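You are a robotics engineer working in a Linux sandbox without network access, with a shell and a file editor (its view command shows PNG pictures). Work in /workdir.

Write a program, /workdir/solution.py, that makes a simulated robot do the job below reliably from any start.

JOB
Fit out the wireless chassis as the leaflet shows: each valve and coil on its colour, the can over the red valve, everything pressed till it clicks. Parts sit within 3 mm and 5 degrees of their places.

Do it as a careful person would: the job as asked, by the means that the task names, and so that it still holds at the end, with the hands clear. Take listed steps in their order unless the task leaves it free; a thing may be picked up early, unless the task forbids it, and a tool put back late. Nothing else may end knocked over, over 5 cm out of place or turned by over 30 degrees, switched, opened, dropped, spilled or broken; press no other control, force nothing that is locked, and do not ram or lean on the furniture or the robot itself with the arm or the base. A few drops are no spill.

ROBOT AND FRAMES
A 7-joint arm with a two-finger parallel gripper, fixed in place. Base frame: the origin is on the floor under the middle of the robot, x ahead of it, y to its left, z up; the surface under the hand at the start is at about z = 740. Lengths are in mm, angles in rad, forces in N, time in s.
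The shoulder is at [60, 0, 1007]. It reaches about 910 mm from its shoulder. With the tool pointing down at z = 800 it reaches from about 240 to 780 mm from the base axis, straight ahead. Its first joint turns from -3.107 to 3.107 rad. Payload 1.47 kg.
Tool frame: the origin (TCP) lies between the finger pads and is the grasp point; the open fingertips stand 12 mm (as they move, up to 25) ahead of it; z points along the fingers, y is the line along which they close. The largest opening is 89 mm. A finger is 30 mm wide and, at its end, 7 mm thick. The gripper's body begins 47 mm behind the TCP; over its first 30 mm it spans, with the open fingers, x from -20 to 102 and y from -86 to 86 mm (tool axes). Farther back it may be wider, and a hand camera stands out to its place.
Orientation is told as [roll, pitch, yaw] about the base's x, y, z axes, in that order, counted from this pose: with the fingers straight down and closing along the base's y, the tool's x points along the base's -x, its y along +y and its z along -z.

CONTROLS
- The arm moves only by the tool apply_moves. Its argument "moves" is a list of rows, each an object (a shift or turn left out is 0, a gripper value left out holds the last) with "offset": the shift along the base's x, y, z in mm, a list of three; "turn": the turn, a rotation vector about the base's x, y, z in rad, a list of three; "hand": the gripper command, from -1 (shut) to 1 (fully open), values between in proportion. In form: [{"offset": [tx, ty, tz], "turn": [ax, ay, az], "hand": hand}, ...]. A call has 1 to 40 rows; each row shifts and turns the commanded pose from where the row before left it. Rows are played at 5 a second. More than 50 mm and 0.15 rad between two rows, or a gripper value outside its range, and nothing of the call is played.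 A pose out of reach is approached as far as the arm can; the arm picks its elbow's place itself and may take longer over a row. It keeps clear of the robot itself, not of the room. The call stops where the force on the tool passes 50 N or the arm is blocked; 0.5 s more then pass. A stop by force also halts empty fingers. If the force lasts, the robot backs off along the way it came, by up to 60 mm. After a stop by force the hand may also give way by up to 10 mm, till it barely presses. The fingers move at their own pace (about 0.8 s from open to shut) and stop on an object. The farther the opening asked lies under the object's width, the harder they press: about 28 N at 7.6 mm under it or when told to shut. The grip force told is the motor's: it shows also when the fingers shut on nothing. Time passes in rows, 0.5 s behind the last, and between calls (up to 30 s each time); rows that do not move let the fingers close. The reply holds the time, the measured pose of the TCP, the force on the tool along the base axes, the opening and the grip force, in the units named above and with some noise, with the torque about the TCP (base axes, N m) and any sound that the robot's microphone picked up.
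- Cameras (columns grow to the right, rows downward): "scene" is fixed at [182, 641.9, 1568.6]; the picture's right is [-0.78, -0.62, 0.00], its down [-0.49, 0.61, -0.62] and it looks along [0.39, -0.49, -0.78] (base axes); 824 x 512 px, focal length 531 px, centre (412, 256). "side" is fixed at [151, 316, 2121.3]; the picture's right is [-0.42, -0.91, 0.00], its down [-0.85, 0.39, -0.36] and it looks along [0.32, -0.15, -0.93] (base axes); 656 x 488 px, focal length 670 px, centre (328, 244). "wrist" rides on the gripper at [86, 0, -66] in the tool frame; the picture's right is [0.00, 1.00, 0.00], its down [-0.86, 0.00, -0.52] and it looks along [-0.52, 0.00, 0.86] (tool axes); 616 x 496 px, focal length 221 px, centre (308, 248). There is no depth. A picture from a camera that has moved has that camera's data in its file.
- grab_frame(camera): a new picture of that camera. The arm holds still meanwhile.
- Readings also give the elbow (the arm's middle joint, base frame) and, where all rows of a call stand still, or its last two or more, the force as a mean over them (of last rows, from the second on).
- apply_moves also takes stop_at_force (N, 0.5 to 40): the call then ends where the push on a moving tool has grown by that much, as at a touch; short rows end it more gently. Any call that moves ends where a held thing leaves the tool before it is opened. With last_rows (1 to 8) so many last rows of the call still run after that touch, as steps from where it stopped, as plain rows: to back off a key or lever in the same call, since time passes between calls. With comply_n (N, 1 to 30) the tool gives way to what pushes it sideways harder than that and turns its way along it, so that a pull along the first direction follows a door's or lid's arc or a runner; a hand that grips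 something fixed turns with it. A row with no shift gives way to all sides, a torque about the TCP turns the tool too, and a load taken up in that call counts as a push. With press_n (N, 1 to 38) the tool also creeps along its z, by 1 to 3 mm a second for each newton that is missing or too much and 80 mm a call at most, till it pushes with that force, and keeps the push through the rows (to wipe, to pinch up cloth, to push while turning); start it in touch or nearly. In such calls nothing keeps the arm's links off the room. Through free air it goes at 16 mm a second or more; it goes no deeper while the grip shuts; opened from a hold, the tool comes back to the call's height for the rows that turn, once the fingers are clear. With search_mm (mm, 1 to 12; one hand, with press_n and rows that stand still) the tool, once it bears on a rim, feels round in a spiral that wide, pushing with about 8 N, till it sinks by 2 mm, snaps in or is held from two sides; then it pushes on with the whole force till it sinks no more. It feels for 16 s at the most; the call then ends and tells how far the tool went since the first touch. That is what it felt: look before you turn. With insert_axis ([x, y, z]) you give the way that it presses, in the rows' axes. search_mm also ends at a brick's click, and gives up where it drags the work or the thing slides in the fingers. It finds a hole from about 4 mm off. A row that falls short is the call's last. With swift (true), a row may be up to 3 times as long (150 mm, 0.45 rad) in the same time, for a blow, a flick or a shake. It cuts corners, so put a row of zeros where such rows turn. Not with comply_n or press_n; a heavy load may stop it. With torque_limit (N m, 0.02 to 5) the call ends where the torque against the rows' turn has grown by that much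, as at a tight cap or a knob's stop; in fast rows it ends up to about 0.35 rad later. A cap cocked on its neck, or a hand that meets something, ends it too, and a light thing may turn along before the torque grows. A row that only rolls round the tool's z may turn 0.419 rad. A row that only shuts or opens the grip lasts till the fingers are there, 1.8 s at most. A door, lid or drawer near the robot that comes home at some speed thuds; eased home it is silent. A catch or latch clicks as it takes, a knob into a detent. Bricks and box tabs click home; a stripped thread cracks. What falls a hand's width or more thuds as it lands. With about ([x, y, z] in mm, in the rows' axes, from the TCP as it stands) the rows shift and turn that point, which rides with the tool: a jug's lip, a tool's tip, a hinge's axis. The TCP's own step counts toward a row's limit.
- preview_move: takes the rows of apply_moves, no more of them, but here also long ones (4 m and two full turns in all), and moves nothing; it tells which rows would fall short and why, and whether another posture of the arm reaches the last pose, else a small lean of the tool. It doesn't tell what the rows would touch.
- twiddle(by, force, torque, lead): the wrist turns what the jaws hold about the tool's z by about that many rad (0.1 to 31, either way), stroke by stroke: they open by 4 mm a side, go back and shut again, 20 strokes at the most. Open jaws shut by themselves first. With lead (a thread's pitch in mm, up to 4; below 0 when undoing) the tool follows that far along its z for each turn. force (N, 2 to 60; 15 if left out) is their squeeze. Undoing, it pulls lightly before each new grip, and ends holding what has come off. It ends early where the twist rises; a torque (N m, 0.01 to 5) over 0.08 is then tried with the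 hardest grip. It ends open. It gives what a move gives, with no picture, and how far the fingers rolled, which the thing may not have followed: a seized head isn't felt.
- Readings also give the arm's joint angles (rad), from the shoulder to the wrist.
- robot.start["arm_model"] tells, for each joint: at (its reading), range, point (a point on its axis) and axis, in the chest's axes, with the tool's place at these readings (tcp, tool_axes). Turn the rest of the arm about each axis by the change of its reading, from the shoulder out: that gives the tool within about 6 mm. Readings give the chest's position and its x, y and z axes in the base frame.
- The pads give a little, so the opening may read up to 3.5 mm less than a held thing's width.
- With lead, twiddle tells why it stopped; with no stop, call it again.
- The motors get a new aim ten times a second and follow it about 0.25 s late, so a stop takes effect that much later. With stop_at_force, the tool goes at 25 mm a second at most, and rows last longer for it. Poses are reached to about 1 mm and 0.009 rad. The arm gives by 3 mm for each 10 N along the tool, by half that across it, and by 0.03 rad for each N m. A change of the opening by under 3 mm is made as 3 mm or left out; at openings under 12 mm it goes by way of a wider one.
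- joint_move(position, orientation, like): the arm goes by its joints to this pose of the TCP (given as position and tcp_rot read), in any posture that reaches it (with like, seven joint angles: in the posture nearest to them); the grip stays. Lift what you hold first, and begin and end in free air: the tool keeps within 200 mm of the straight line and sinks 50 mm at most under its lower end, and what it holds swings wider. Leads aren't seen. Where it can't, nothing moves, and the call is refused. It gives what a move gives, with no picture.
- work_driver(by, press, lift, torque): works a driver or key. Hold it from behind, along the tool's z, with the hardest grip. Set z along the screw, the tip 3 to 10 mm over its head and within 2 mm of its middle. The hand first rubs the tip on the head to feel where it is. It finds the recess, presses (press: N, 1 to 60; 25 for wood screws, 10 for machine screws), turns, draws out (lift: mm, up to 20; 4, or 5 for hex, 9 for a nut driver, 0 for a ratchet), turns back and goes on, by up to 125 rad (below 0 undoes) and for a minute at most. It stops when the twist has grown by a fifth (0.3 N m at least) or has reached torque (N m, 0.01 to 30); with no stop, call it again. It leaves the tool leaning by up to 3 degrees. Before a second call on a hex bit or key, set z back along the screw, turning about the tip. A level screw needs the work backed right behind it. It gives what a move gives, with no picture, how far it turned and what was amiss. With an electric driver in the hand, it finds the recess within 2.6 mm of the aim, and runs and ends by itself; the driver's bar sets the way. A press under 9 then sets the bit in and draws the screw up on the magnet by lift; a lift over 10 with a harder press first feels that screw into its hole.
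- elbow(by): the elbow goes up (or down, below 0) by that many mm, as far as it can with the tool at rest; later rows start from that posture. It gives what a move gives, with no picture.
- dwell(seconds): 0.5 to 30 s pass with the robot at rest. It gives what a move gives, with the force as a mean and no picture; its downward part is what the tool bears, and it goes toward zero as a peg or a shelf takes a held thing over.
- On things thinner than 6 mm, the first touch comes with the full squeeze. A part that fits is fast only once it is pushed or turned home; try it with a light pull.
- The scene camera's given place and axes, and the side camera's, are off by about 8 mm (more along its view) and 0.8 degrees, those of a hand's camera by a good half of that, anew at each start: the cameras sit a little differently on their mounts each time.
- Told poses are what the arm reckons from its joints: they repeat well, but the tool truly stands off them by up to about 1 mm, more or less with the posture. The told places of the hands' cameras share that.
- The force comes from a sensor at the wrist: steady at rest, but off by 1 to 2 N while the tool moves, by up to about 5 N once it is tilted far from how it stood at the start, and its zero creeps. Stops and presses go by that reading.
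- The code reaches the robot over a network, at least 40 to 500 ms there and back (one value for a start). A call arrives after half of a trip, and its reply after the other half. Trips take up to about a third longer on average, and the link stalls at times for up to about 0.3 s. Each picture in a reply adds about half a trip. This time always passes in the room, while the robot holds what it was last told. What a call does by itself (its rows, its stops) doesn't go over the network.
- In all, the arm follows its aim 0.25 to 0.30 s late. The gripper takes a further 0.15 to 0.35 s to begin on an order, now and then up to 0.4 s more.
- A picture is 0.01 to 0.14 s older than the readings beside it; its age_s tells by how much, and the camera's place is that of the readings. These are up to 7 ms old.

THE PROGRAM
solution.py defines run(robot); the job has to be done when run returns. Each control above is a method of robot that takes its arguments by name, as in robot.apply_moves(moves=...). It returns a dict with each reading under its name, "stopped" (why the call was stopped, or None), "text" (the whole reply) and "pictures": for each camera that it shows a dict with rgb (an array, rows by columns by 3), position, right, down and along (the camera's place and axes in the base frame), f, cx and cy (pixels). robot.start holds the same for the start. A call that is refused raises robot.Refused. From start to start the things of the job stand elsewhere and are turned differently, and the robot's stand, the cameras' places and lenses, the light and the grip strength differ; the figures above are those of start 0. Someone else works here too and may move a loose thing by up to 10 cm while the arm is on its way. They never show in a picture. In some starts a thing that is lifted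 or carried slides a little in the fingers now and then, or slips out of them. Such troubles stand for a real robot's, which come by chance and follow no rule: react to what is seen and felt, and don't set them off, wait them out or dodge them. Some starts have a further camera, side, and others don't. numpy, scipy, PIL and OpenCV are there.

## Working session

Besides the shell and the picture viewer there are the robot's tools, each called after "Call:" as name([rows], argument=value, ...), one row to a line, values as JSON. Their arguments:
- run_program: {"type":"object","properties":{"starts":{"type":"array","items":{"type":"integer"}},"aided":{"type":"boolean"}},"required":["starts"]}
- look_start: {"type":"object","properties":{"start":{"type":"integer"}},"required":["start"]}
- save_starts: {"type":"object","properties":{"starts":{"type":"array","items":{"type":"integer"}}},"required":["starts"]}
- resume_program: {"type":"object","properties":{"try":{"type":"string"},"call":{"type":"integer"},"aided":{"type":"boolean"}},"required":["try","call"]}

Start 0 reads:
time_s: 0.0
position: [417.5, -199.4, 1053.8]
tcp_rot: [0.0, 0.0, 0.0]
wrist_force: [0.0, 0.0, 0.0]
moment: [0.0, 0.0, 0.0]
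grip_width: 88.7
finger_force: 0.1
joint angles: [-0.675, -0.239, 0.147, 2.04, 0.035, 1.339, 2.602]
elbow: [50.0, 17.8, 1304.0]
chest position: [-0.1, 0.1, 1007.1]
chest axes: [[1.0, 0.0, 0.0], [0.0, 1.0, 0.0], [0.0, 0.0, 1.0]]
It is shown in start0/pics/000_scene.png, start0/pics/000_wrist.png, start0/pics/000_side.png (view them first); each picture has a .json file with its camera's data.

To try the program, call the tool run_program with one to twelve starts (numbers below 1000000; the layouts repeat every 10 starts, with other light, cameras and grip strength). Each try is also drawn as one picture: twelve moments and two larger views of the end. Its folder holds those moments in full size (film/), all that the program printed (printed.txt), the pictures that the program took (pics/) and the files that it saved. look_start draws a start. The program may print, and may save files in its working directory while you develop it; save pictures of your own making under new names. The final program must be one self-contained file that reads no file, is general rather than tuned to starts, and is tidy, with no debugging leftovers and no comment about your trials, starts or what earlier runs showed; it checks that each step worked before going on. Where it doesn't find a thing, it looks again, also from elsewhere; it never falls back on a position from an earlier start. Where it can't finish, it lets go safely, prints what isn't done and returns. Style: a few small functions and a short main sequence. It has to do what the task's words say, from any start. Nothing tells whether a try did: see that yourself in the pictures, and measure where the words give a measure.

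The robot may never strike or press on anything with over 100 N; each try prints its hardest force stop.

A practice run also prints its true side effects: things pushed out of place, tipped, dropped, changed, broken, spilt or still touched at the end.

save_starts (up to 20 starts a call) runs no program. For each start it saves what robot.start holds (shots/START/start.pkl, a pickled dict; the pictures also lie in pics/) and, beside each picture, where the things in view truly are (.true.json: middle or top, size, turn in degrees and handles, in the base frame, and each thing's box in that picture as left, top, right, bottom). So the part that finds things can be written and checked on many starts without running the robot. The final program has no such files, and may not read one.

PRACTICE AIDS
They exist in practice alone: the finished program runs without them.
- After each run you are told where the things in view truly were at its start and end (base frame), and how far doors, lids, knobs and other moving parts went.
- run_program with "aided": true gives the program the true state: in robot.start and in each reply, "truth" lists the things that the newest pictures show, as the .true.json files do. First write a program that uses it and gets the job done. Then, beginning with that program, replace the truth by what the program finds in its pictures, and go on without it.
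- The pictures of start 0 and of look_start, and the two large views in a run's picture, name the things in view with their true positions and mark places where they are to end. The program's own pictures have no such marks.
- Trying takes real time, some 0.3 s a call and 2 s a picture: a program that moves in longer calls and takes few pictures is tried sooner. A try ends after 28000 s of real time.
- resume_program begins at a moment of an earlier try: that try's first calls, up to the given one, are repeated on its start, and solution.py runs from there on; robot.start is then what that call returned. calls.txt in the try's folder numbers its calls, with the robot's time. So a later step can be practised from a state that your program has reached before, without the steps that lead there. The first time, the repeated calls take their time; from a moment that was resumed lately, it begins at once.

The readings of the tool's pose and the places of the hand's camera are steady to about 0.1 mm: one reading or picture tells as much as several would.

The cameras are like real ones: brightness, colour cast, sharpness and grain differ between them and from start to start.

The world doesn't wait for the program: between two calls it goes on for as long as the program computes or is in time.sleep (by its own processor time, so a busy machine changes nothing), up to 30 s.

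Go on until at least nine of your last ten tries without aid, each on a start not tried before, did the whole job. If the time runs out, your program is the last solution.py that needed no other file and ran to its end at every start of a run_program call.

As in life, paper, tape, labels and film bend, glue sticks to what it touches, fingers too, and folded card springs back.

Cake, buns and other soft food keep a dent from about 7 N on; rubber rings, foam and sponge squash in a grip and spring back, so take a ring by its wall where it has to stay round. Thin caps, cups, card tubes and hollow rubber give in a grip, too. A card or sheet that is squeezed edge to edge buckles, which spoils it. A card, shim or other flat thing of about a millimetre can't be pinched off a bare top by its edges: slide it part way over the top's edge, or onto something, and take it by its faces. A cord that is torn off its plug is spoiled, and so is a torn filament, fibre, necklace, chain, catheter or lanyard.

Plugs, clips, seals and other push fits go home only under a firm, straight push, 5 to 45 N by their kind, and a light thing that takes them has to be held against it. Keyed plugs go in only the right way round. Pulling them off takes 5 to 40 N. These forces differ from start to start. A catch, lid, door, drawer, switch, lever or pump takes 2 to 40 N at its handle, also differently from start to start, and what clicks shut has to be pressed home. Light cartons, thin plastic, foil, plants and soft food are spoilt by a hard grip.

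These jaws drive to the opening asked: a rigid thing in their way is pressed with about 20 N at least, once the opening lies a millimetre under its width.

```bash
cd /workdir; ls -laR . | head -50; cat start0/pics/*.json; nproc; free -g; python3 -c "import numpy, scipy, cv2, PIL; print(numpy.__version__, scipy.__version__, cv2.__version__, PIL.__version__)"
```

```text
.:
total 16
drwxr-xr-x  4 agent agent 4096 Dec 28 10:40 .
drwxr-xr-x 22 root  root  4096 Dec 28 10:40 ..
drwxr-xr-x  2 agent agent 4096 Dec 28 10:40 pics
drwxr-xr-x  3 agent agent 4096 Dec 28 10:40 start0

./pics:
total 8
drwxr-xr-x 2 agent agent 4096 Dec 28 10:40 .
drwxr-xr-x 4 agent agent 4096 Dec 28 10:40 ..

./start0:
total 12
drwxr-xr-x 3 agent agent 4096 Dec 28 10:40 .
drwxr-xr-x 4 agent agent 4096 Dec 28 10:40 ..
drwxr-xr-x 2 agent agent 4096 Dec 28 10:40 pics

./start0/pics:
total 1452
drwxr-xr-x 2 agent agent   4096 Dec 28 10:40 .
drwxr-xr-x 3 agent agent   4096 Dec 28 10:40 ..
-rw-r--r-- 1 agent agent    195 Jan  1  1970 000_scene.json
-rw-r--r-- 1 agent agent 660849 Jan  1  1970 000_scene.png
-rw-r--r-- 1 agent agent    195 Jan  1  1970 000_side.json
-rw-r--r-- 1 agent agent 456858 Jan  1  1970 000_side.png
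-rw-r--r-- 1 agent agent    195 Jan  1  1970 000_wrist.json
-rw-r--r-- 1 agent agent 340393 Jan  1  1970 000_wrist.png
{"position": [182.0, 641.9, 1568.6], "right": [-0.7839, -0.6209, 0.0], "down": [-0.4859, 0.6135, -0.6226], "along": [0.3865, -0.488, -0.7826], "f": 531.0, "cx": 412.0, "cy": 256.0, "age_s": 0.07}{"position": [151.0, 316.0, 2121.3], "right": [-0.4218, -0.9067, 0.0], "down": [-0.8469, 0.394, -0.357], "along": [0.3237, -0.1506, -0.9341], "f": 670.4, "cx": 328.0, "cy": 244.0, "age_s": 0.084}{"position": [331.0, -200.2, 1120.2], "right": [0.0003, 1.0, -0.0007], "down": [0.8554, 0.0001, 0.5181], "along": [0.5181, -0.0008, -0.8554], "f": 220.9, "cx": 308.0, "cy": 248.0, "age_s": 0.054}2
               total        used        free      shared  buff/cache   available
Mem:               3           0           3           0           0           3
Swap:              0           0           0
2.3.5 1.16.1 4.12.0 12.3.0
```

View /workdir/start0/pics/000_scene.png

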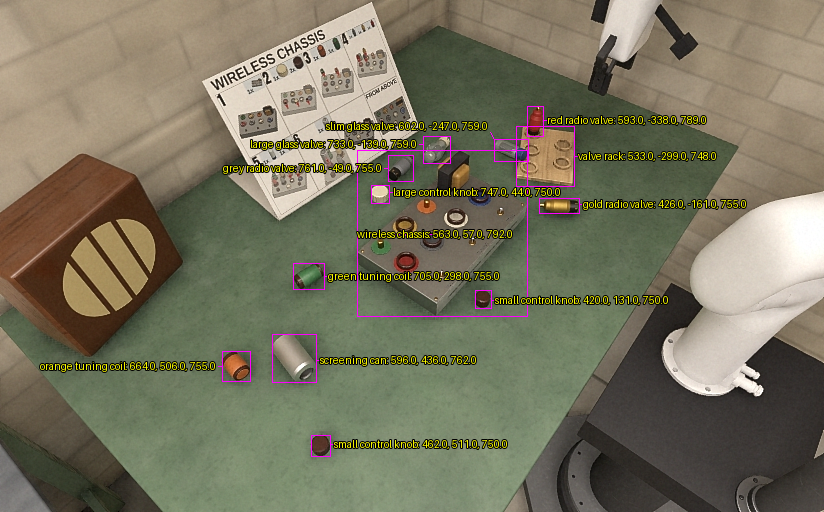

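View /workdir/start0/pics/000_wrist.png

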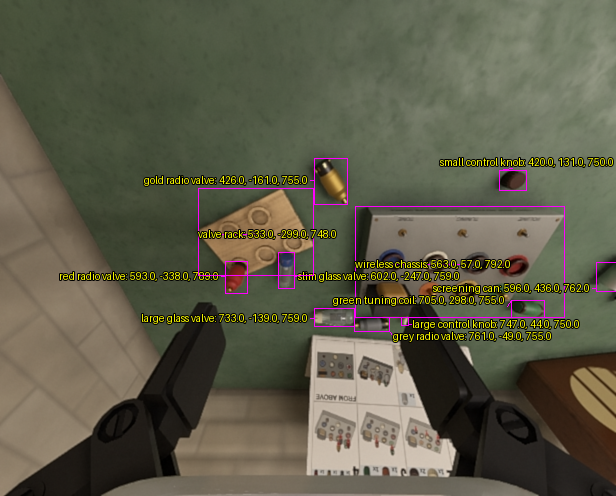

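View /workdir/start0/pics/000_side.png

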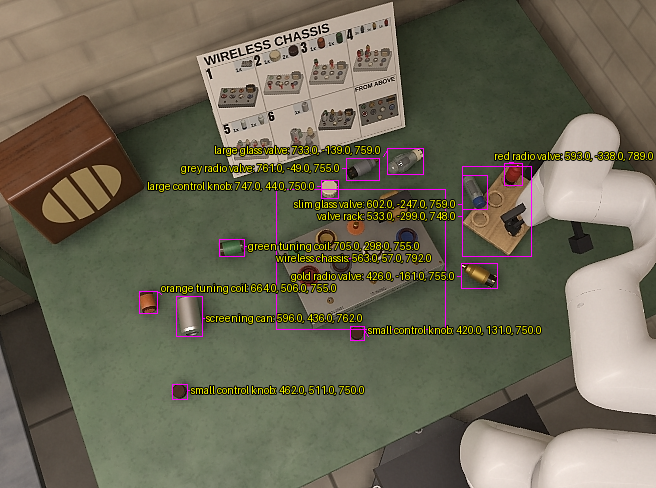

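Call:
save_starts(starts=[0,1,2,3,4,5,6,7,8,9,10,11,12,13,14,15,16,17,18,19])

```text
shots/0: start.pkl, pics/000_scene.true.json, pics/000_wrist.true.json, pics/000_side.true.json
shots/1: start.pkl, pics/000_scene.true.json, pics/000_wrist.true.json, pics/000_side.true.json
shots/2: start.pkl, pics/000_scene.true.json, pics/000_wrist.true.json, pics/000_side.true.json
shots/3: start.pkl, pics/000_scene.true.json, pics/000_wrist.true.json, pics/000_side.true.json
shots/4: start.pkl, pics/000_scene.true.json, pics/000_wrist.true.json, pics/000_side.true.json
shots/5: start.pkl, pics/000_scene.true.json, pics/000_wrist.true.json, pics/000_side.true.json
shots/6: start.pkl, pics/000_scene.true.json, pics/000_wrist.true.json, pics/000_side.true.json
shots/7: start.pkl, pics/000_scene.true.json, pics/000_wrist.true.json, pics/000_side.true.json
shots/8: start.pkl, pics/000_scene.true.json, pics/000_wrist.true.json, pics/000_side.true.json
shots/9: start.pkl, pics/000_scene.true.json, pics/000_wrist.true.json, pics/000_side.true.json
shots/10: start.pkl, pics/000_scene.true.json, pics/000_wrist.true.json, pics/000_side.true.json
shots/11: start.pkl, pics/000_scene.true.json, pics/000_wrist.true.json, pics/000_side.true.json
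shots/12: start.pkl, pics/000_scene.true.json, pics/000_wrist.true.json, pics/000_side.true.json
shots/13: start.pkl, pics/000_scene.true.json, pics/000_wrist.true.json, pics/000_side.true.json
shots/14: start.pkl, pics/000_scene.true.json, pics/000_wrist.true.json, pics/000_side.true.json
shots/15: start.pkl, pics/000_scene.true.json, pics/000_wrist.true.json, pics/000_side.true.json
shots/16: start.pkl, pics/000_scene.true.json, pics/000_wrist.true.json, pics/000_side.true.json
shots/17: start.pkl, pics/000_scene.true.json, pics/000_wrist.true.json, pics/000_side.true.json
shots/18: start.pkl, pics/000_scene.true.json, pics/000_wrist.true.json, pics/000_side.true.json
shots/19: start.pkl, pics/000_scene.true.json, pics/000_wrist.true.json, pics/000_side.true.json
```

Call:
look_start(start=1)

```text
time_s: 0.0
position: [377.7, -244.0, 1090.9]
tcp_rot: [0.0, 0.002, 0.002]
wrist_force: [0.0, 0.0, 0.0]
moment: [0.0, 0.0, 0.0]
grip_width: 88.7
finger_force: 0.1
joint angles: [-0.632, -0.26, -0.021, 1.957, -0.005, 1.447, 2.489]
elbow: [39.0, 14.0, 1304.0]
chest position: [-0.1, 0.1, 1007.1]
chest axes: [[1.0, 0.0004, 0.0], [-0.0004, 1.0, 0.0], [0.0, 0.0, 1.0]]
pictures: runs/002_start1/pics/000_scene.png, runs/002_start1/pics/000_wrist.png, runs/002_start1/pics/000_side.png
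```

```bash
cd /workdir; ls -R shots/0 runs; cat shots/0/pics/000_scene.true.json; echo; python3 -c "
import pickle
s=pickle.load(open('shots/0/start.pkl','rb'))
for k,v in s.items():
    if k=='pictures':
        for c,p in v.items(): print(c,{a:(b if a!='rgb' else b.shape) for a,b in p.items()})
    else: print(k,v)
"
```

```text
runs:
002_start1

runs/002_start1:
pics

runs/002_start1/pics:
000_scene.json
000_scene.png
000_side.json
000_side.png
000_wrist.json
000_wrist.png

shots/0:
pics
start.pkl

shots/0/pics:
000_scene.json
000_scene.png
000_scene.true.json
000_side.json
000_side.png
000_side.true.json
000_wrist.json
000_wrist.png
000_wrist.true.json
{"time_s": 0.0, "things": [{"name": "wireless chassis", "centre": [563.0, 57.0, 792.0], "size": [310.0, 190.0, 104.0], "yaw": -90.0, "tilt": 0, "foot_top_z": [740.0, 844.0], "box": [357, 150, 527, 316]}, {"name": "red radio valve", "centre": [593.0, -338.0, 789.0], "size": [30.0, 30.0, 78.0], "yaw": -167.0, "tilt": 0, "foot_top_z": [750.0, 828.0], "box": [527, 106, 543, 136]}, {"name": "gold radio valve", "centre": [426.0, -161.0, 755.0], "size": [30.0, 30.0, 78.0], "yaw": -56.0, "tilt": 90, "foot_top_z": [736.0, 774.0], "box": [539, 198, 579, 213]}, {"name": "grey radio valve", "centre": [761.0, -49.0, 755.0], "size": [30.0, 30.0, 78.0], "yaw": -85.0, "tilt": 90, "foot_top_z": [740.0, 770.0], "box": [388, 155, 413, 181]}, {"name": "large glass valve", "centre": [733.0, -139.0, 759.0], "size": [41.0, 41.0, 90.0], "yaw": -31.0, "tilt": 82, "foot_top_z": [730.0, 788.0], "box": [423, 136, 450, 163]}, {"name": "slim glass valve", "centre": [602.0, -247.0, 759.0], "size": [28.0, 28.0, 84.0], "yaw": 52.0, "tilt": 99, "foot_top_z": [735.0, 783.0], "box": [494, 139, 528, 161]}, {"name": "green tuning coil", "centre": [705.0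, 298.0, 755.0], "size": [30.0, 30.0, 50.0], "yaw": 78.0, "tilt": 90, "foot_top_z": [740.0, 770.0], "box": [293, 263, 324, 289]}, {"name": "orange tuning coil", "centre": [664.0, 506.0, 755.0], "size": [30.0, 30.0, 40.0], "yaw": -7.0, "tilt": 90, "foot_top_z": [740.0, 770.0], "box": [222, 351, 250, 381]}, {"name": "small control knob", "centre": [462.0, 511.0, 750.0], "size": [27.0, 27.0, 20.0], "yaw": -66.0, "tilt": 0, "foot_top_z": [740.0, 760.0], "box": [311, 435, 330, 456]}, {"name": "large control knob", "centre": [747.0, 44.0, 750.0], "size": [37.0, 37.0, 20.0], "yaw": -159.0, "tilt": 0, "foot_top_z": [740.0, 760.0], "box": [371, 185, 389, 203]}, {"name": "small control knob", "centre": [420.0, 131.0, 750.0], "size": [27.0, 27.0, 20.0], "yaw": 121.0, "tilt": 0, "foot_top_z": [740.0, 760.0], "box": [475, 290, 491, 308]}, {"name": "screening can", "centre": [596.0, 436.0, 762.0], "size": [44.0, 44.0, 74.0], "yaw": -11.0, "tilt": 90, "foot_top_z": [740.0, 784.0], "box": [272, 334, 316, 382]}, {"name": "valve rack", "centre": [533.0, -299.0, 748.0], "size": [180.0, 124.0, 17.0], "yaw": -63.0, "tilt": 0, "foot_top_z": [740.0, 757.0], "box": [516, 126, 574, 186]}]}
stopped None
text time_s: 0.0
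position: [417.5, -199.4, 1053.8]
tcp_rot: [0.0, 0.0, 0.0]
wrist_force: [0.0, 0.0, 0.0]
moment: [0.0, 0.0, 0.0]
grip_width: 88.7
finger_force: 0.1
joint angles: [-0.675, -0.239, 0.147, 2.04, 0.035, 1.339, 2.602]
elbow: [50.0, 17.8, 1304.0]
chest position: [-0.1, 0.1, 1007.1]
chest axes: [[1.0, 0.0, 0.0], [0.0, 1.0, 0.0], [0.0, 0.0, 1.0]]
time_s 0.0
position [417.5, -199.4, 1053.8]
tcp_rot [0.0, 0.0, 0.0]
wrist_force [0.0, 0.0, 0.0]
moment [0.0, 0.0, 0.0]
grip_width 88.7
finger_force 0.1
joint angles [-0.675, -0.239, 0.147, 2.04, 0.035, 1.339, 2.602]
elbow [50.0, 17.8, 1304.0]
chest position [-0.1, 0.1, 1007.1]
chest axes [[1.0, 0.0, 0.0], [0.0, 1.0, 0.0], [0.0, 0.0, 1.0]]
scene {'position': array([ 182. ,  641.9, 1568.6]), 'right': array([-0.7839, -0.6209,  0.    ]), 'down': array([-0.4859,  0.6135, -0.6226]), 'along': array([ 0.3865, -0.488 , -0.7826]), 'f': 531.0, 'cx': 412.0, 'cy': 256.0, 'age_s': 0.07, 'rgb': (512, 824, 3)}
wrist {'position': array([ 331. , -200.2, 1120.2]), 'right': array([ 3.e-04,  1.e+00, -7.e-04]), 'down': array([8.554e-01, 1.000e-04, 5.181e-01]), 'along': array([ 5.181e-01, -8.000e-04, -8.554e-01]), 'f': 220.9, 'cx': 308.0, 'cy': 248.0, 'age_s': 0.054, 'rgb': (496, 616, 3)}
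side {'position': array([ 151. ,  316. , 2121.3]), 'right': array([-0.4218, -0.9067,  0.    ]), 'down': array([-0.8469,  0.394 , -0.357 ]), 'along': array([ 0.3237, -0.1506, -0.9341]), 'f': 670.4, 'cx': 328.0, 'cy': 244.0, 'age_s': 0.084, 'rgb': (488, 656, 3)}
arm_model {'at': [-0.67509, -0.23928, 0.14696, 2.03977, 0.03526, 1.33937, 2.60159], 'range': [[-3.05433, 3.05433], [-2.02458, 2.05949], [-3.05433, 3.05433], [-0.05236, 3.15905], [-3.05433, 3.05433], [-1.65806, 3.10669], [-3.05433, 3.05433]], 'point': [[60.0, 0.0, 0.0], [60.0, 0.0, 0.0], [5.8, 43.4, 284.6], [50.0, 17.9, 297.0], [352.5, -160.4, 293.6], [352.5, -160.4, 293.6], [417.6, -199.5, 196.5]], 'axis': [[0.0, 0.0, 1.0], [0.6249, 0.7807, 0.0], [-0.1851, 0.1482, 0.9715], [0.5072, 0.8611, -0.0347], [0.8345, -0.5007, -0.23], [0.5145, 0.8575, -0.0004], [-0.0007, -0.0001, -1.0]], 'slides': [False, False, False, False, False, False, False], 'tcp': [417.5, -199.5, 46.7], 'tool_axes': [[-1.0, 0.0004, 0.0007], [0.0004, 1.0, -0.0001], [-0.0007, -0.0001, -1.0]]}
```

View /workdir/runs/002_start1/pics/000_scene.png

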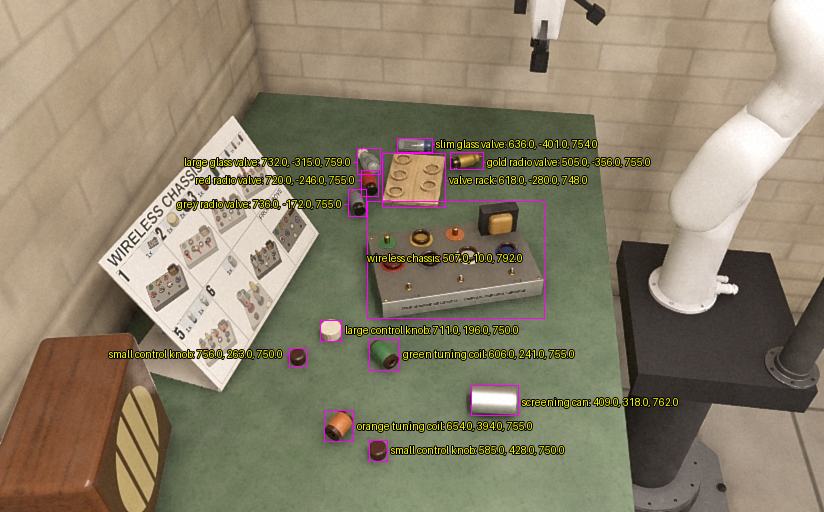

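```bash
cd /workdir; mkdir -p v; python3 -c "
import cv2,numpy as np
ims=[cv2.imread(f'shots/{i}/pics/000_scene.png') for i in range(10)]
print([i.shape for i in ims])
ims=[cv2.resize(i,(824,512)) for i in ims]
cv2.imwrite('v/a.png',np.vstack([np.hstack(ims[0:2]),np.hstack(ims[2:4]),np.hstack(ims[4:6])]))
cv2.imwrite('v/b.png',np.vstack([np.hstack(ims[6:8]),np.hstack(ims[8:10])]))
a=cv2.imread('shots/0/pics/000_scene.png')[0:220,190:440]
cv2.imwrite('v/c.png',cv2.resize(a,None,fx=5,fy=5,interpolation=cv2.INTER_CUBIC))
"
python3 -c "
import json
for i in range(10):
    d={}
    for c in ['scene','side','wrist']:
        try:
            for k,t in enumerate(json.load(open(f'shots/{i}/pics/000_{c}.true.json'))['things']):
                d[(t['name'],tuple(t['centre']))]=t
        except Exception as e: print(e)
    print('--',i)
    for t in d.values(): print('  ',t['name'],t['centre'],t['size'],t['yaw'],t['tilt'], {k:v for k,v in t.items() if k not in ('name','centre','size','yaw','tilt','box','foot_top_z')} or '')
"
```

```text
[(512, 824, 3), (512, 824, 3), (512, 824, 3), (512, 824, 3), (512, 824, 3), (512, 824, 3), (512, 824, 3), (512, 824, 3), (512, 824, 3), (512, 824, 3)]
-- 0
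   wireless chassis [563.0, 57.0, 792.0] [310.0, 190.0, 104.0] -90.0 0 
   red radio valve [593.0, -338.0, 789.0] [30.0, 30.0, 78.0] -167.0 0 
   gold radio valve [426.0, -161.0, 755.0] [30.0, 30.0, 78.0] -56.0 90 
   grey radio valve [761.0, -49.0, 755.0] [30.0, 30.0, 78.0] -85.0 90 
   large glass valve [733.0, -139.0, 759.0] [41.0, 41.0, 90.0] -31.0 82 
   slim glass valve [602.0, -247.0, 759.0] [28.0, 28.0, 84.0] 52.0 99 
   green tuning coil [705.0, 298.0, 755.0] [30.0, 30.0, 50.0] 78.0 90 
   orange tuning coil [664.0, 506.0, 755.0] [30.0, 30.0, 40.0] -7.0 90 
   small control knob [462.0, 511.0, 750.0] [27.0, 27.0, 20.0] -66.0 0 
   large control knob [747.0, 44.0, 750.0] [37.0, 37.0, 20.0] -159.0 0 
   small control knob [420.0, 131.0, 750.0] [27.0, 27.0, 20.0] 121.0 0 
   screening can [596.0, 436.0, 762.0] [44.0, 44.0, 74.0] -11.0 90 
   valve rack [533.0, -299.0, 748.0] [180.0, 124.0, 17.0] -63.0 0 
-- 1
   wireless chassis [507.0, 10.0, 792.0] [310.0, 190.0, 104.0] -161.0 0 
   red radio valve [720.0, -246.0, 755.0] [30.0, 30.0, 78.0] -158.0 90 
   gold radio valve [505.0, -356.0, 755.0] [30.0, 30.0, 78.0] -150.0 90 
   grey radio valve [736.0, -172.0, 755.0] [30.0, 30.0, 78.0] -65.0 90 
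   large glass valve [732.0, -315.0, 759.0] [41.0, 41.0, 90.0] -10.0 82 
   slim glass valve [636.0, -401.0, 754.0] [28.0, 28.0, 84.0] 0.0 90 
   green tuning coil [606.0, 241.0, 755.0] [30.0, 30.0, 50.0] 134.0 90 
   orange tuning coil [654.0, 394.0, 755.0] [30.0, 30.0, 40.0] 66.0 90 
   small control knob [585.0, 428.0, 750.0] [27.0, 27.0, 20.0] 96.0 0 
   large control knob [711.0, 196.0, 750.0] [37.0, 37.0, 20.0] 34.0 0 
   small control knob [756.0, 263.0, 750.0] [27.0, 27.0, 20.0] 133.0 0 
   screening can [409.0, 318.0, 762.0] [44.0, 44.0, 74.0] 4.0 90 
   valve rack [618.0, -280.0, 748.0] [180.0, 124.0, 17.0] -90.0 0 
-- 2
   wireless chassis [525.0, 118.0, 792.0] [310.0, 190.0, 104.0] 3.0 0 
   red radio valve [623.0, -64.0, 755.0] [30.0, 30.0, 78.0] -128.0 90 
   gold radio valve [497.0, -54.0, 755.0] [30.0, 30.0, 78.0] -60.0 90 
   grey radio valve [599.0, -385.0, 755.0] [30.0, 30.0, 78.0] -101.0 90 
   large glass valve [504.0, -148.0, 759.0] [41.0, 41.0, 90.0] -75.0 82 
   slim glass valve [706.0, -383.0, 754.0] [28.0, 28.0, 84.0] -79.0 90 
   green tuning coil [523.0, 426.0, 755.0] [30.0, 30.0, 50.0] -11.0 90 
   orange tuning coil [794.0, 431.0, 755.0] [30.0, 30.0, 40.0] -172.0 90 
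   small control knob [776.0, 273.0, 750.0] [27.0, 27.0, 20.0] -83.0 0 
   large control knob [574.0, 313.0, 750.0] [37.0, 37.0, 20.0] 136.0 0 
   small control knob [691.0, 345.0, 750.0] [27.0, 27.0, 20.0] -101.0 0 
   screening can [374.0, 304.0, 762.0] [44.0, 44.0, 74.0] 88.0 90 
   valve rack [612.0, -250.0, 748.0] [180.0, 124.0, 17.0] -90.0 0 
-- 3
   wireless chassis [542.0, 16.0, 792.0] [310.0, 190.0, 104.0] 100.0 0 
   red radio valve [528.0, -490.0, 755.0] [30.0, 30.0, 78.0] 71.0 90 
   gold radio valve [515.0, -187.0, 755.0] [30.0, 30.0, 78.0] -122.0 90 
   grey radio valve [477.0, -406.0, 765.0] [30.0, 30.0, 78.0] -155.0 90 
   large glass valve [713.0, -243.0, 759.0] [41.0, 41.0, 90.0] 43.0 82 
   slim glass valve [403.0, -322.0, 754.0] [28.0, 28.0, 84.0] -92.0 90 
   green tuning coil [727.0, -44.0, 755.0] [30.0, 30.0, 50.0] -19.0 90 
   orange tuning coil [518.0, 445.0, 755.0] [30.0, 30.0, 40.0] -76.0 90 
   small control knob [719.0, 37.0, 750.0] [27.0, 27.0, 20.0] -58.0 0 
   large control knob [739.0, 124.0, 750.0] [37.0, 37.0, 20.0] -160.0 0 
   small control knob [513.0, 219.0, 750.0] [27.0, 27.0, 20.0] -121.0 0 
   screening can [803.0, 332.0, 762.0] [44.0, 44.0, 74.0] 150.0 90 
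   valve rack [507.0, -330.0, 748.0] [180.0, 124.0, 17.0] -94.0 0 
-- 4
   wireless chassis [456.0, -7.0, 792.0] [310.0, 190.0, 104.0] 9.0 0 
   red radio valve [503.0, -278.0, 755.0] [30.0, 30.0, 78.0] -150.0 90 
   gold radio valve [642.0, -418.0, 755.0] [30.0, 30.0, 78.0] -175.0 90 
   grey radio valve [693.0, -156.0, 755.0] [30.0, 30.0, 78.0] -4.0 90 
   large glass valve [530.0, -403.0, 759.0] [41.0, 41.0, 90.0] -72.0 82 
   slim glass valve [725.0, -42.0, 754.0] [28.0, 28.0, 84.0] -43.0 90 
   green tuning coil [681.0, 76.0, 755.0] [30.0, 30.0, 50.0] -59.0 90 
   orange tuning coil [737.0, 330.0, 755.0] [30.0, 30.0, 40.0] -134.0 90 
   small control knob [719.0, 158.0, 750.0] [27.0, 27.0, 20.0] 40.0 0 
   large control knob [483.0, 493.0, 750.0] [37.0, 37.0, 20.0] 35.0 0 
   small control knob [614.0, 248.0, 750.0] [27.0, 27.0, 20.0] -176.0 0 
   screening can [418.0, 201.0, 762.0] [44.0, 44.0, 74.0] 58.0 90 
   valve rack [629.0, -289.0, 748.0] [180.0, 124.0, 17.0] -90.0 0 
-- 5
   wireless chassis [429.0, 23.0, 792.0] [310.0, 190.0, 104.0] -81.0 0 
   red radio valve [477.0, -293.0, 755.0] [30.0, 30.0, 78.0] 88.0 90 
   gold radio valve [749.0, -238.0, 755.0] [30.0, 30.0, 78.0] -13.0 90 
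   grey radio valve [576.0, -433.0, 755.0] [30.0, 30.0, 78.0] -155.0 90 
   large glass valve [682.0, -80.0, 759.0] [41.0, 41.0, 90.0] 48.0 82 
   slim glass valve [454.0, -190.0, 754.0] [28.0, 28.0, 84.0] 80.0 90 
   green tuning coil [656.0, 97.0, 755.0] [30.0, 30.0, 50.0] 162.0 90 
   orange tuning coil [747.0, 237.0, 755.0] [30.0, 30.0, 40.0] 46.0 90 
   small control knob [662.0, 26.0, 750.0] [27.0, 27.0, 20.0] -64.0 0 
   large control knob [833.0, 353.0, 750.0] [37.0, 37.0, 20.0] 72.0 0 
   small control knob [758.0, 134.0, 750.0] [27.0, 27.0, 20.0] 76.0 0 
   screening can [452.0, 306.0, 762.0] [44.0, 44.0, 74.0] 47.0 90 
-- 6
   wireless chassis [480.0, 62.0, 792.0] [310.0, 190.0, 104.0] 17.0 0 
   red radio valve [558.0, -172.0, 766.0] [30.0, 30.0, 78.0] -172.0 86 
   gold radio valve [599.0, -381.0, 755.0] [30.0, 30.0, 78.0] -176.0 90 
   grey radio valve [652.0, -400.0, 755.0] [30.0, 30.0, 78.0] 50.0 90 
   large glass valve [433.0, -182.0, 759.0] [41.0, 41.0, 90.0] -75.0 83 
   slim glass valve [717.0, -97.0, 754.0] [28.0, 28.0, 84.0] 165.0 90 
   green tuning coil [418.0, 272.0, 755.0] [30.0, 30.0, 50.0] 83.0 90 
   orange tuning coil [527.0, 293.0, 755.0] [30.0, 30.0, 40.0] 30.0 90 
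   small control knob [425.0, 353.0, 750.0] [27.0, 27.0, 20.0] -95.0 0 
   large control knob [739.0, 60.0, 750.0] [37.0, 37.0, 20.0] 14.0 0 
   small control knob [660.0, 439.0, 750.0] [27.0, 27.0, 20.0] 13.0 0 
   screening can [615.0, 572.0, 762.0] [44.0, 44.0, 74.0] -143.0 90 
-- 7
   wireless chassis [499.0, -14.0, 792.0] [310.0, 190.0, 104.0] -3.0 0 
   red radio valve [474.0, -340.0, 755.0] [30.0, 30.0, 78.0] 118.0 90 
   gold radio valve [709.0, -403.0, 755.0] [30.0, 30.0, 78.0] -57.0 90 
   grey radio valve [750.0, -114.0, 755.0] [30.0, 30.0, 78.0] -147.0 90 
   large glass valve [741.0, -279.0, 759.0] [41.0, 41.0, 90.0] -84.0 82 
   slim glass valve [648.0, -162.0, 754.0] [28.0, 28.0, 84.0] 180.0 90 
   green tuning coil [627.0, 421.0, 755.0] [30.0, 30.0, 50.0] -165.0 90 
   orange tuning coil [785.0, 386.0, 755.0] [30.0, 30.0, 40.0] 148.0 90 
   small control knob [390.0, 274.0, 750.0] [27.0, 27.0, 20.0] -86.0 0 
   large control knob [620.0, 305.0, 750.0] [37.0, 37.0, 20.0] -104.0 0 
   small control knob [484.0, 314.0, 750.0] [27.0, 27.0, 20.0] -67.0 0 
   screening can [383.0, 193.0, 762.0] [44.0, 44.0, 74.0] -73.0 90 
   valve rack [609.0, -291.0, 748.0] [180.0, 124.0, 17.0] -101.0 0 
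-- 8
   wireless chassis [483.0, 128.0, 792.0] [310.0, 190.0, 104.0] -178.0 0 
   red radio valve [488.0, -105.0, 755.0] [30.0, 30.0, 78.0] 116.0 90 
   gold radio valve [755.0, -124.0, 755.0] [30.0, 30.0, 78.0] 51.0 90 
   grey radio valve [700.0, -258.0, 755.0] [30.0, 30.0, 78.0] -95.0 90 
   large glass valve [601.0, -258.0, 769.0] [41.0, 41.0, 90.0] -140.0 82 
   slim glass valve [746.0, -37.0, 754.0] [28.0, 28.0, 84.0] -119.0 90 
   green tuning coil [736.0, 74.0, 755.0] [30.0, 30.0, 50.0] 21.0 90 
   orange tuning coil [452.0, 265.0, 755.0] [30.0, 30.0, 40.0] -18.0 90 
   small control knob [584.0, 322.0, 750.0] [27.0, 27.0, 20.0] -31.0 0 
   large control knob [719.0, 190.0, 750.0] [37.0, 37.0, 20.0] -135.0 0 
   small control knob [696.0, 434.0, 750.0] [27.0, 27.0, 20.0] -89.0 0 
   screening can [696.0, 317.0, 762.0] [44.0, 44.0, 74.0] -128.0 90 
   valve rack [612.0, -200.0, 748.0] [180.0, 124.0, 17.0] -90.0 0 
-- 9
   wireless chassis [465.0, 36.0, 792.0] [310.0, 190.0, 104.0] -52.0 0 
   red radio valve [730.0, -315.0, 755.0] [30.0, 30.0, 78.0] -54.0 90 
   gold radio valve [740.0, -242.0, 755.0] [30.0, 30.0, 78.0] -21.0 90 
   grey radio valve [445.0, -400.0, 755.0] [30.0, 30.0, 78.0] -85.0 90 
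   large glass valve [438.0, -238.0, 759.0] [41.0, 41.0, 90.0] -115.0 82 
   slim glass valve [704.0, 71.0, 754.0] [28.0, 28.0, 84.0] -68.0 90 
   green tuning coil [565.0, 315.0, 755.0] [30.0, 30.0, 50.0] -58.0 90 
   orange tuning coil [610.0, 446.0, 755.0] [30.0, 30.0, 40.0] 84.0 90 
   small control knob [393.0, 367.0, 750.0] [27.0, 27.0, 20.0] 136.0 0 
   large control knob [663.0, 253.0, 750.0] [37.0, 37.0, 20.0] 7.0 0 
   small control knob [658.0, 545.0, 750.0] [27.0, 27.0, 20.0] 173.0 0 
   screening can [471.0, 463.0, 762.0] [44.0, 44.0, 74.0] 1.0 90 
   valve rack [533.0, -271.0, 748.0] [180.0, 124.0, 17.0] -104.0 0 
```

View /workdir/v/a.png

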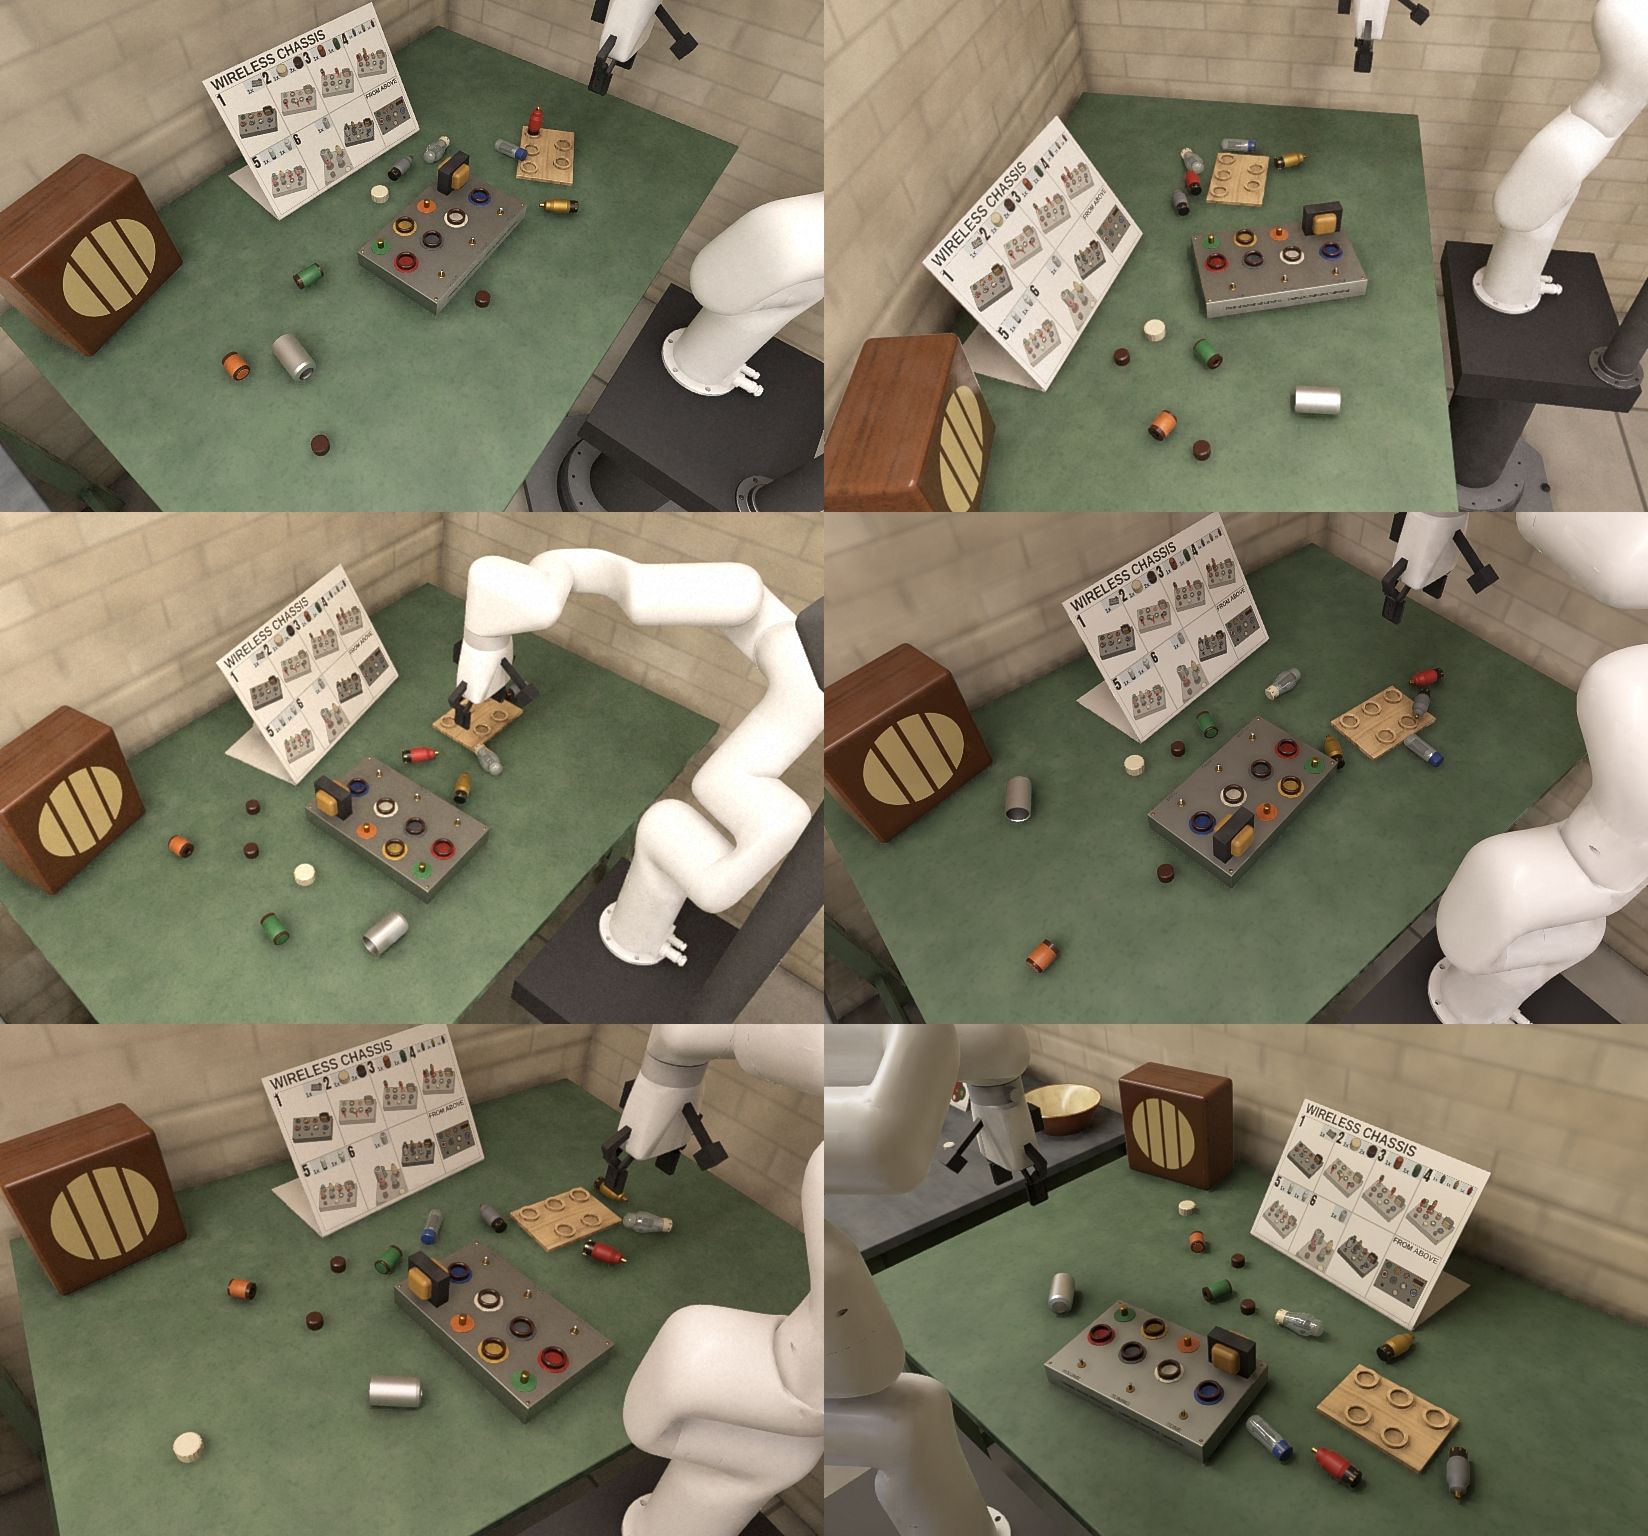

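View /workdir/v/b.png

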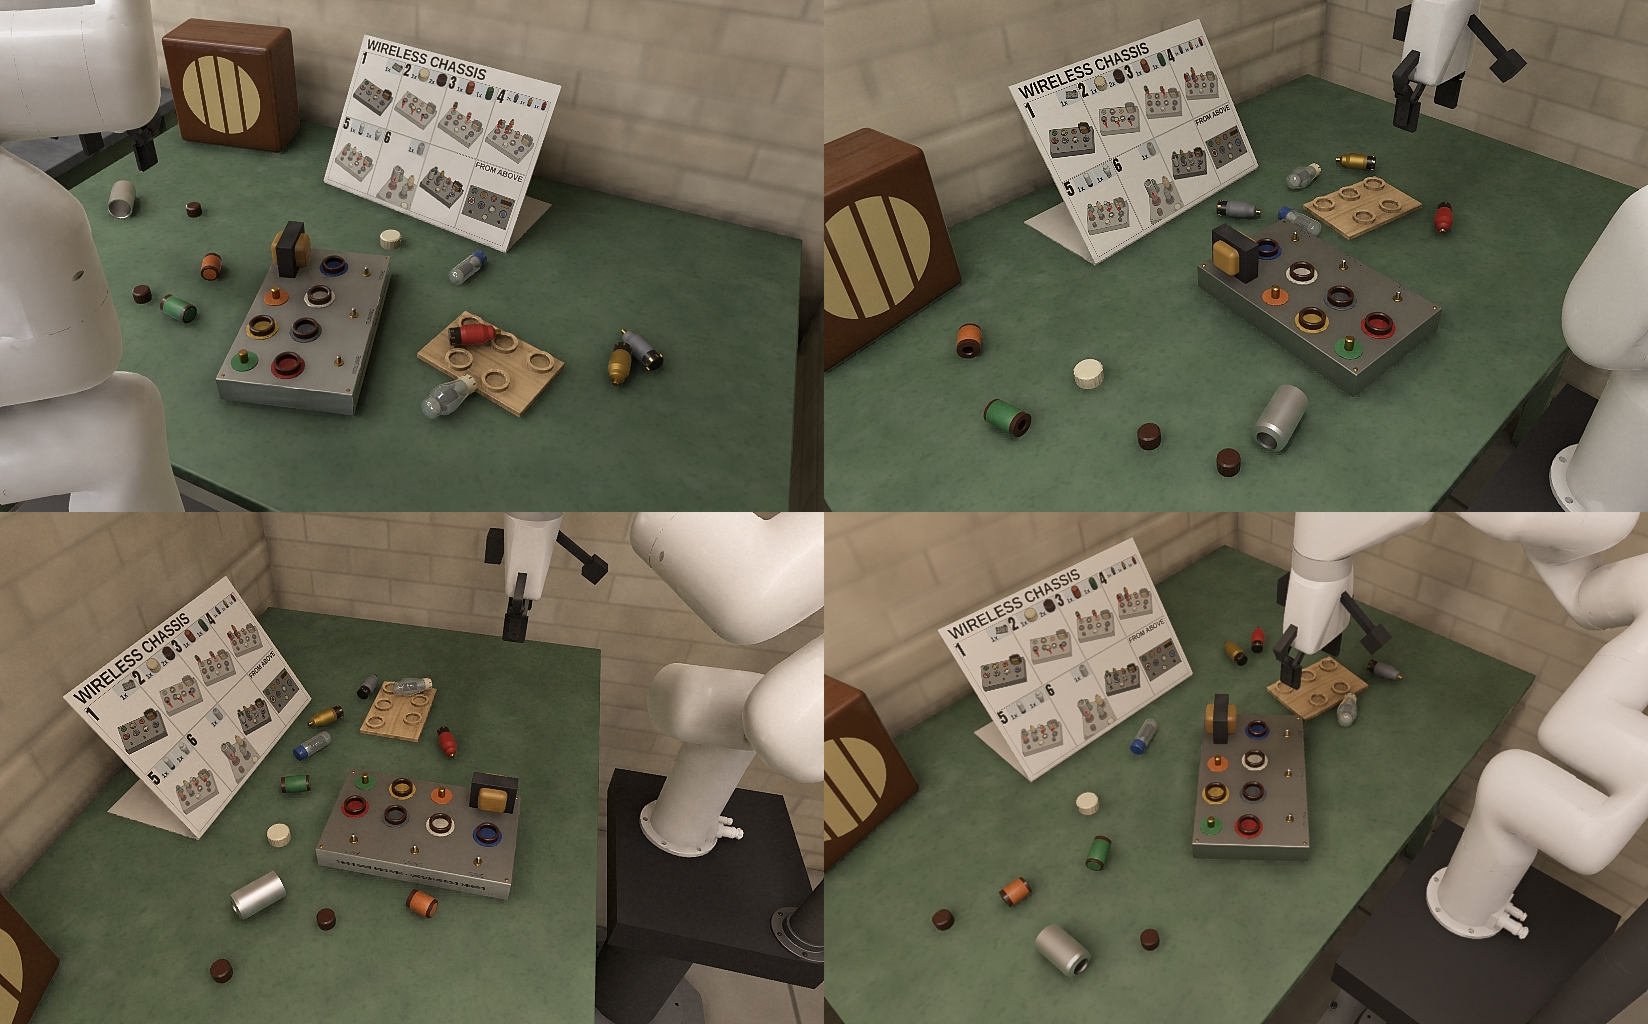

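View /workdir/v/c.png

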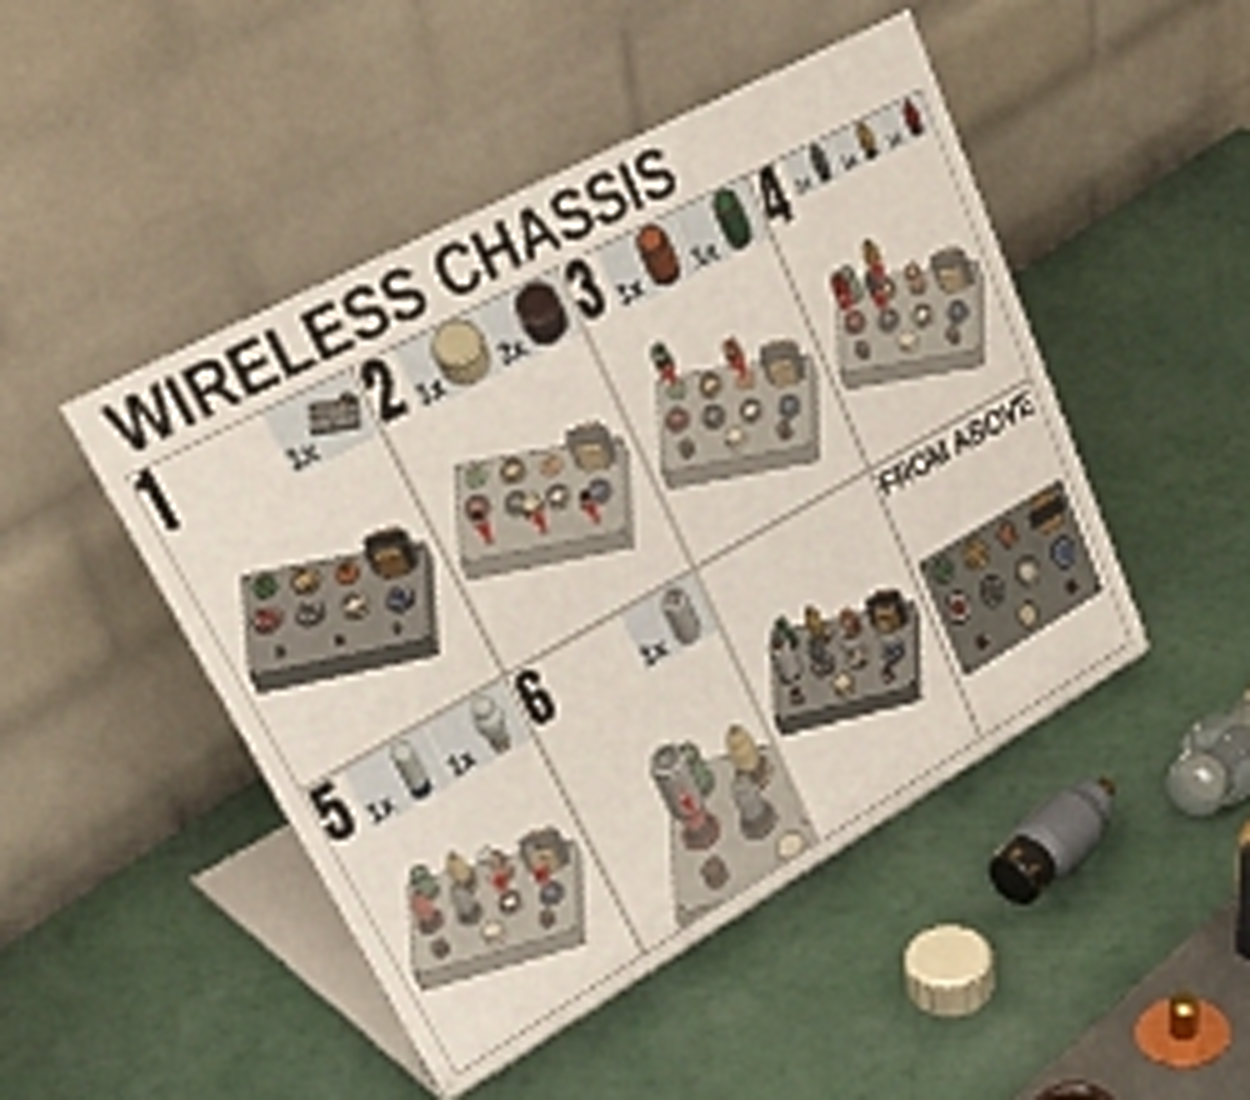

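```bash
cd /workdir; mkdir -p dev; cat > dev/base0.py <<'EOF'
import numpy as np, time, pickle
from scipy.spatial.transform import Rotation as Rot
R0=np.diag([-1.,1,-1])
def rv(v): return Rot.from_rotvec(v).as_matrix()
def pose_of(r): return np.array(r['position'],float), Rot.from_euler('xyz',r['tcp_rot']).as_matrix()@R0
class A:
    def __init__(s,robot):
        s.r=robot; s.last=robot.start; s.log=[]
    def go(s,p,R,hand=None,step=40,**kw):
        p0,Ra=pose_of(s.last)
        d=np.array(p,float)-p0; w=Rot.from_matrix(R@Ra.T).as_rotvec()
        n=int(max(1,np.ceil(np.linalg.norm(d)/step),np.ceil(np.linalg.norm(w)/0.14)))
        row={'offset':(d/n).tolist(),'turn':(w/n).tolist()}
        if hand is not None: row['hand']=hand
        t=time.time()
        s.last=s.r.apply_moves(moves=[row]*n,**kw)
        p1,R1=pose_of(s.last)
        print('go',n,np.round(p1-p,1),np.round(Rot.from_matrix(R1@R.T).as_rotvec(),3),s.last['stopped'],list(s.last.get('pictures',{})),round(time.time()-t,2),s.last['time_s'])
        return s.last
    def pic(s,cam='wrist'):
        t=time.time()
        r=s.r.grab_frame(camera=cam)
        s.log.append(r)
        print('pic',len(s.log)-1,round(time.time()-t,2),list(r.keys()))
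        return r
def Rz(a): return rv([0,0,a])
def Ry(a): return rv([0,a,0])
def cam_at(c,yaw,tilt):
    R=Rz(yaw)@Ry(tilt)@R0
    return np.array(c)-R@np.array([86,0,-66.]),R
EOF
cat dev/base0.py > solution.py; cat >> solution.py <<'EOF'
def run(robot):
    a=A(robot)
    print([m for m in dir(robot) if not m.startswith('_')])
    a.go([450,57,1000],R0); print(a.last['text']); r=a.pic(); print(r['text'])
    a.go(*cam_at([540,57,1000],0,0.3)); a.pic()
    a.go(*cam_at([500,130,930],0,0.0)); a.pic()
    a.go(*cam_at([500,-10,930],0,0.0)); a.pic()
    a.pic('scene'); a.pic('side')
    a.go(*cam_at([370,-161,930],0,0.0));
    a.go(*cam_at([370,-161,860],0,0.0)); a.pic()
    a.go(*cam_at([370,-161,960],0,0.0));
    a.go(*cam_at([530,-280,930],0,0.0)); a.pic()
    a.go(*cam_at([660,-100,930],0,0.0));
    a.go(*cam_at([660,-100,870],0,0.0)); a.pic()
    a.go(*cam_at([620,0,1000],0,-0.5)); a.pic()
    a.go(*cam_at([630,298,960],0,0.0));
    a.go(*cam_at([630,298,860],0,0.0)); a.pic()
    a.go(*cam_at([510,440,900],0,0.0));
    a.go(*cam_at([510,440,860],0,0.0)); a.pic()
    a.pic('scene'); a.pic('side')
    a.go(*cam_at([510,440,900],0,0.0),hand=-0.3); a.pic()
    print(robot.preview_move(moves=[{'offset':[400,0,0]}])['text'])
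    print(robot.preview_move(moves=[{'offset':[-50,0,0]}]))
    pickle.dump(a.log,open('log.pkl','wb'))
EOF
```

```text
(no output)
```

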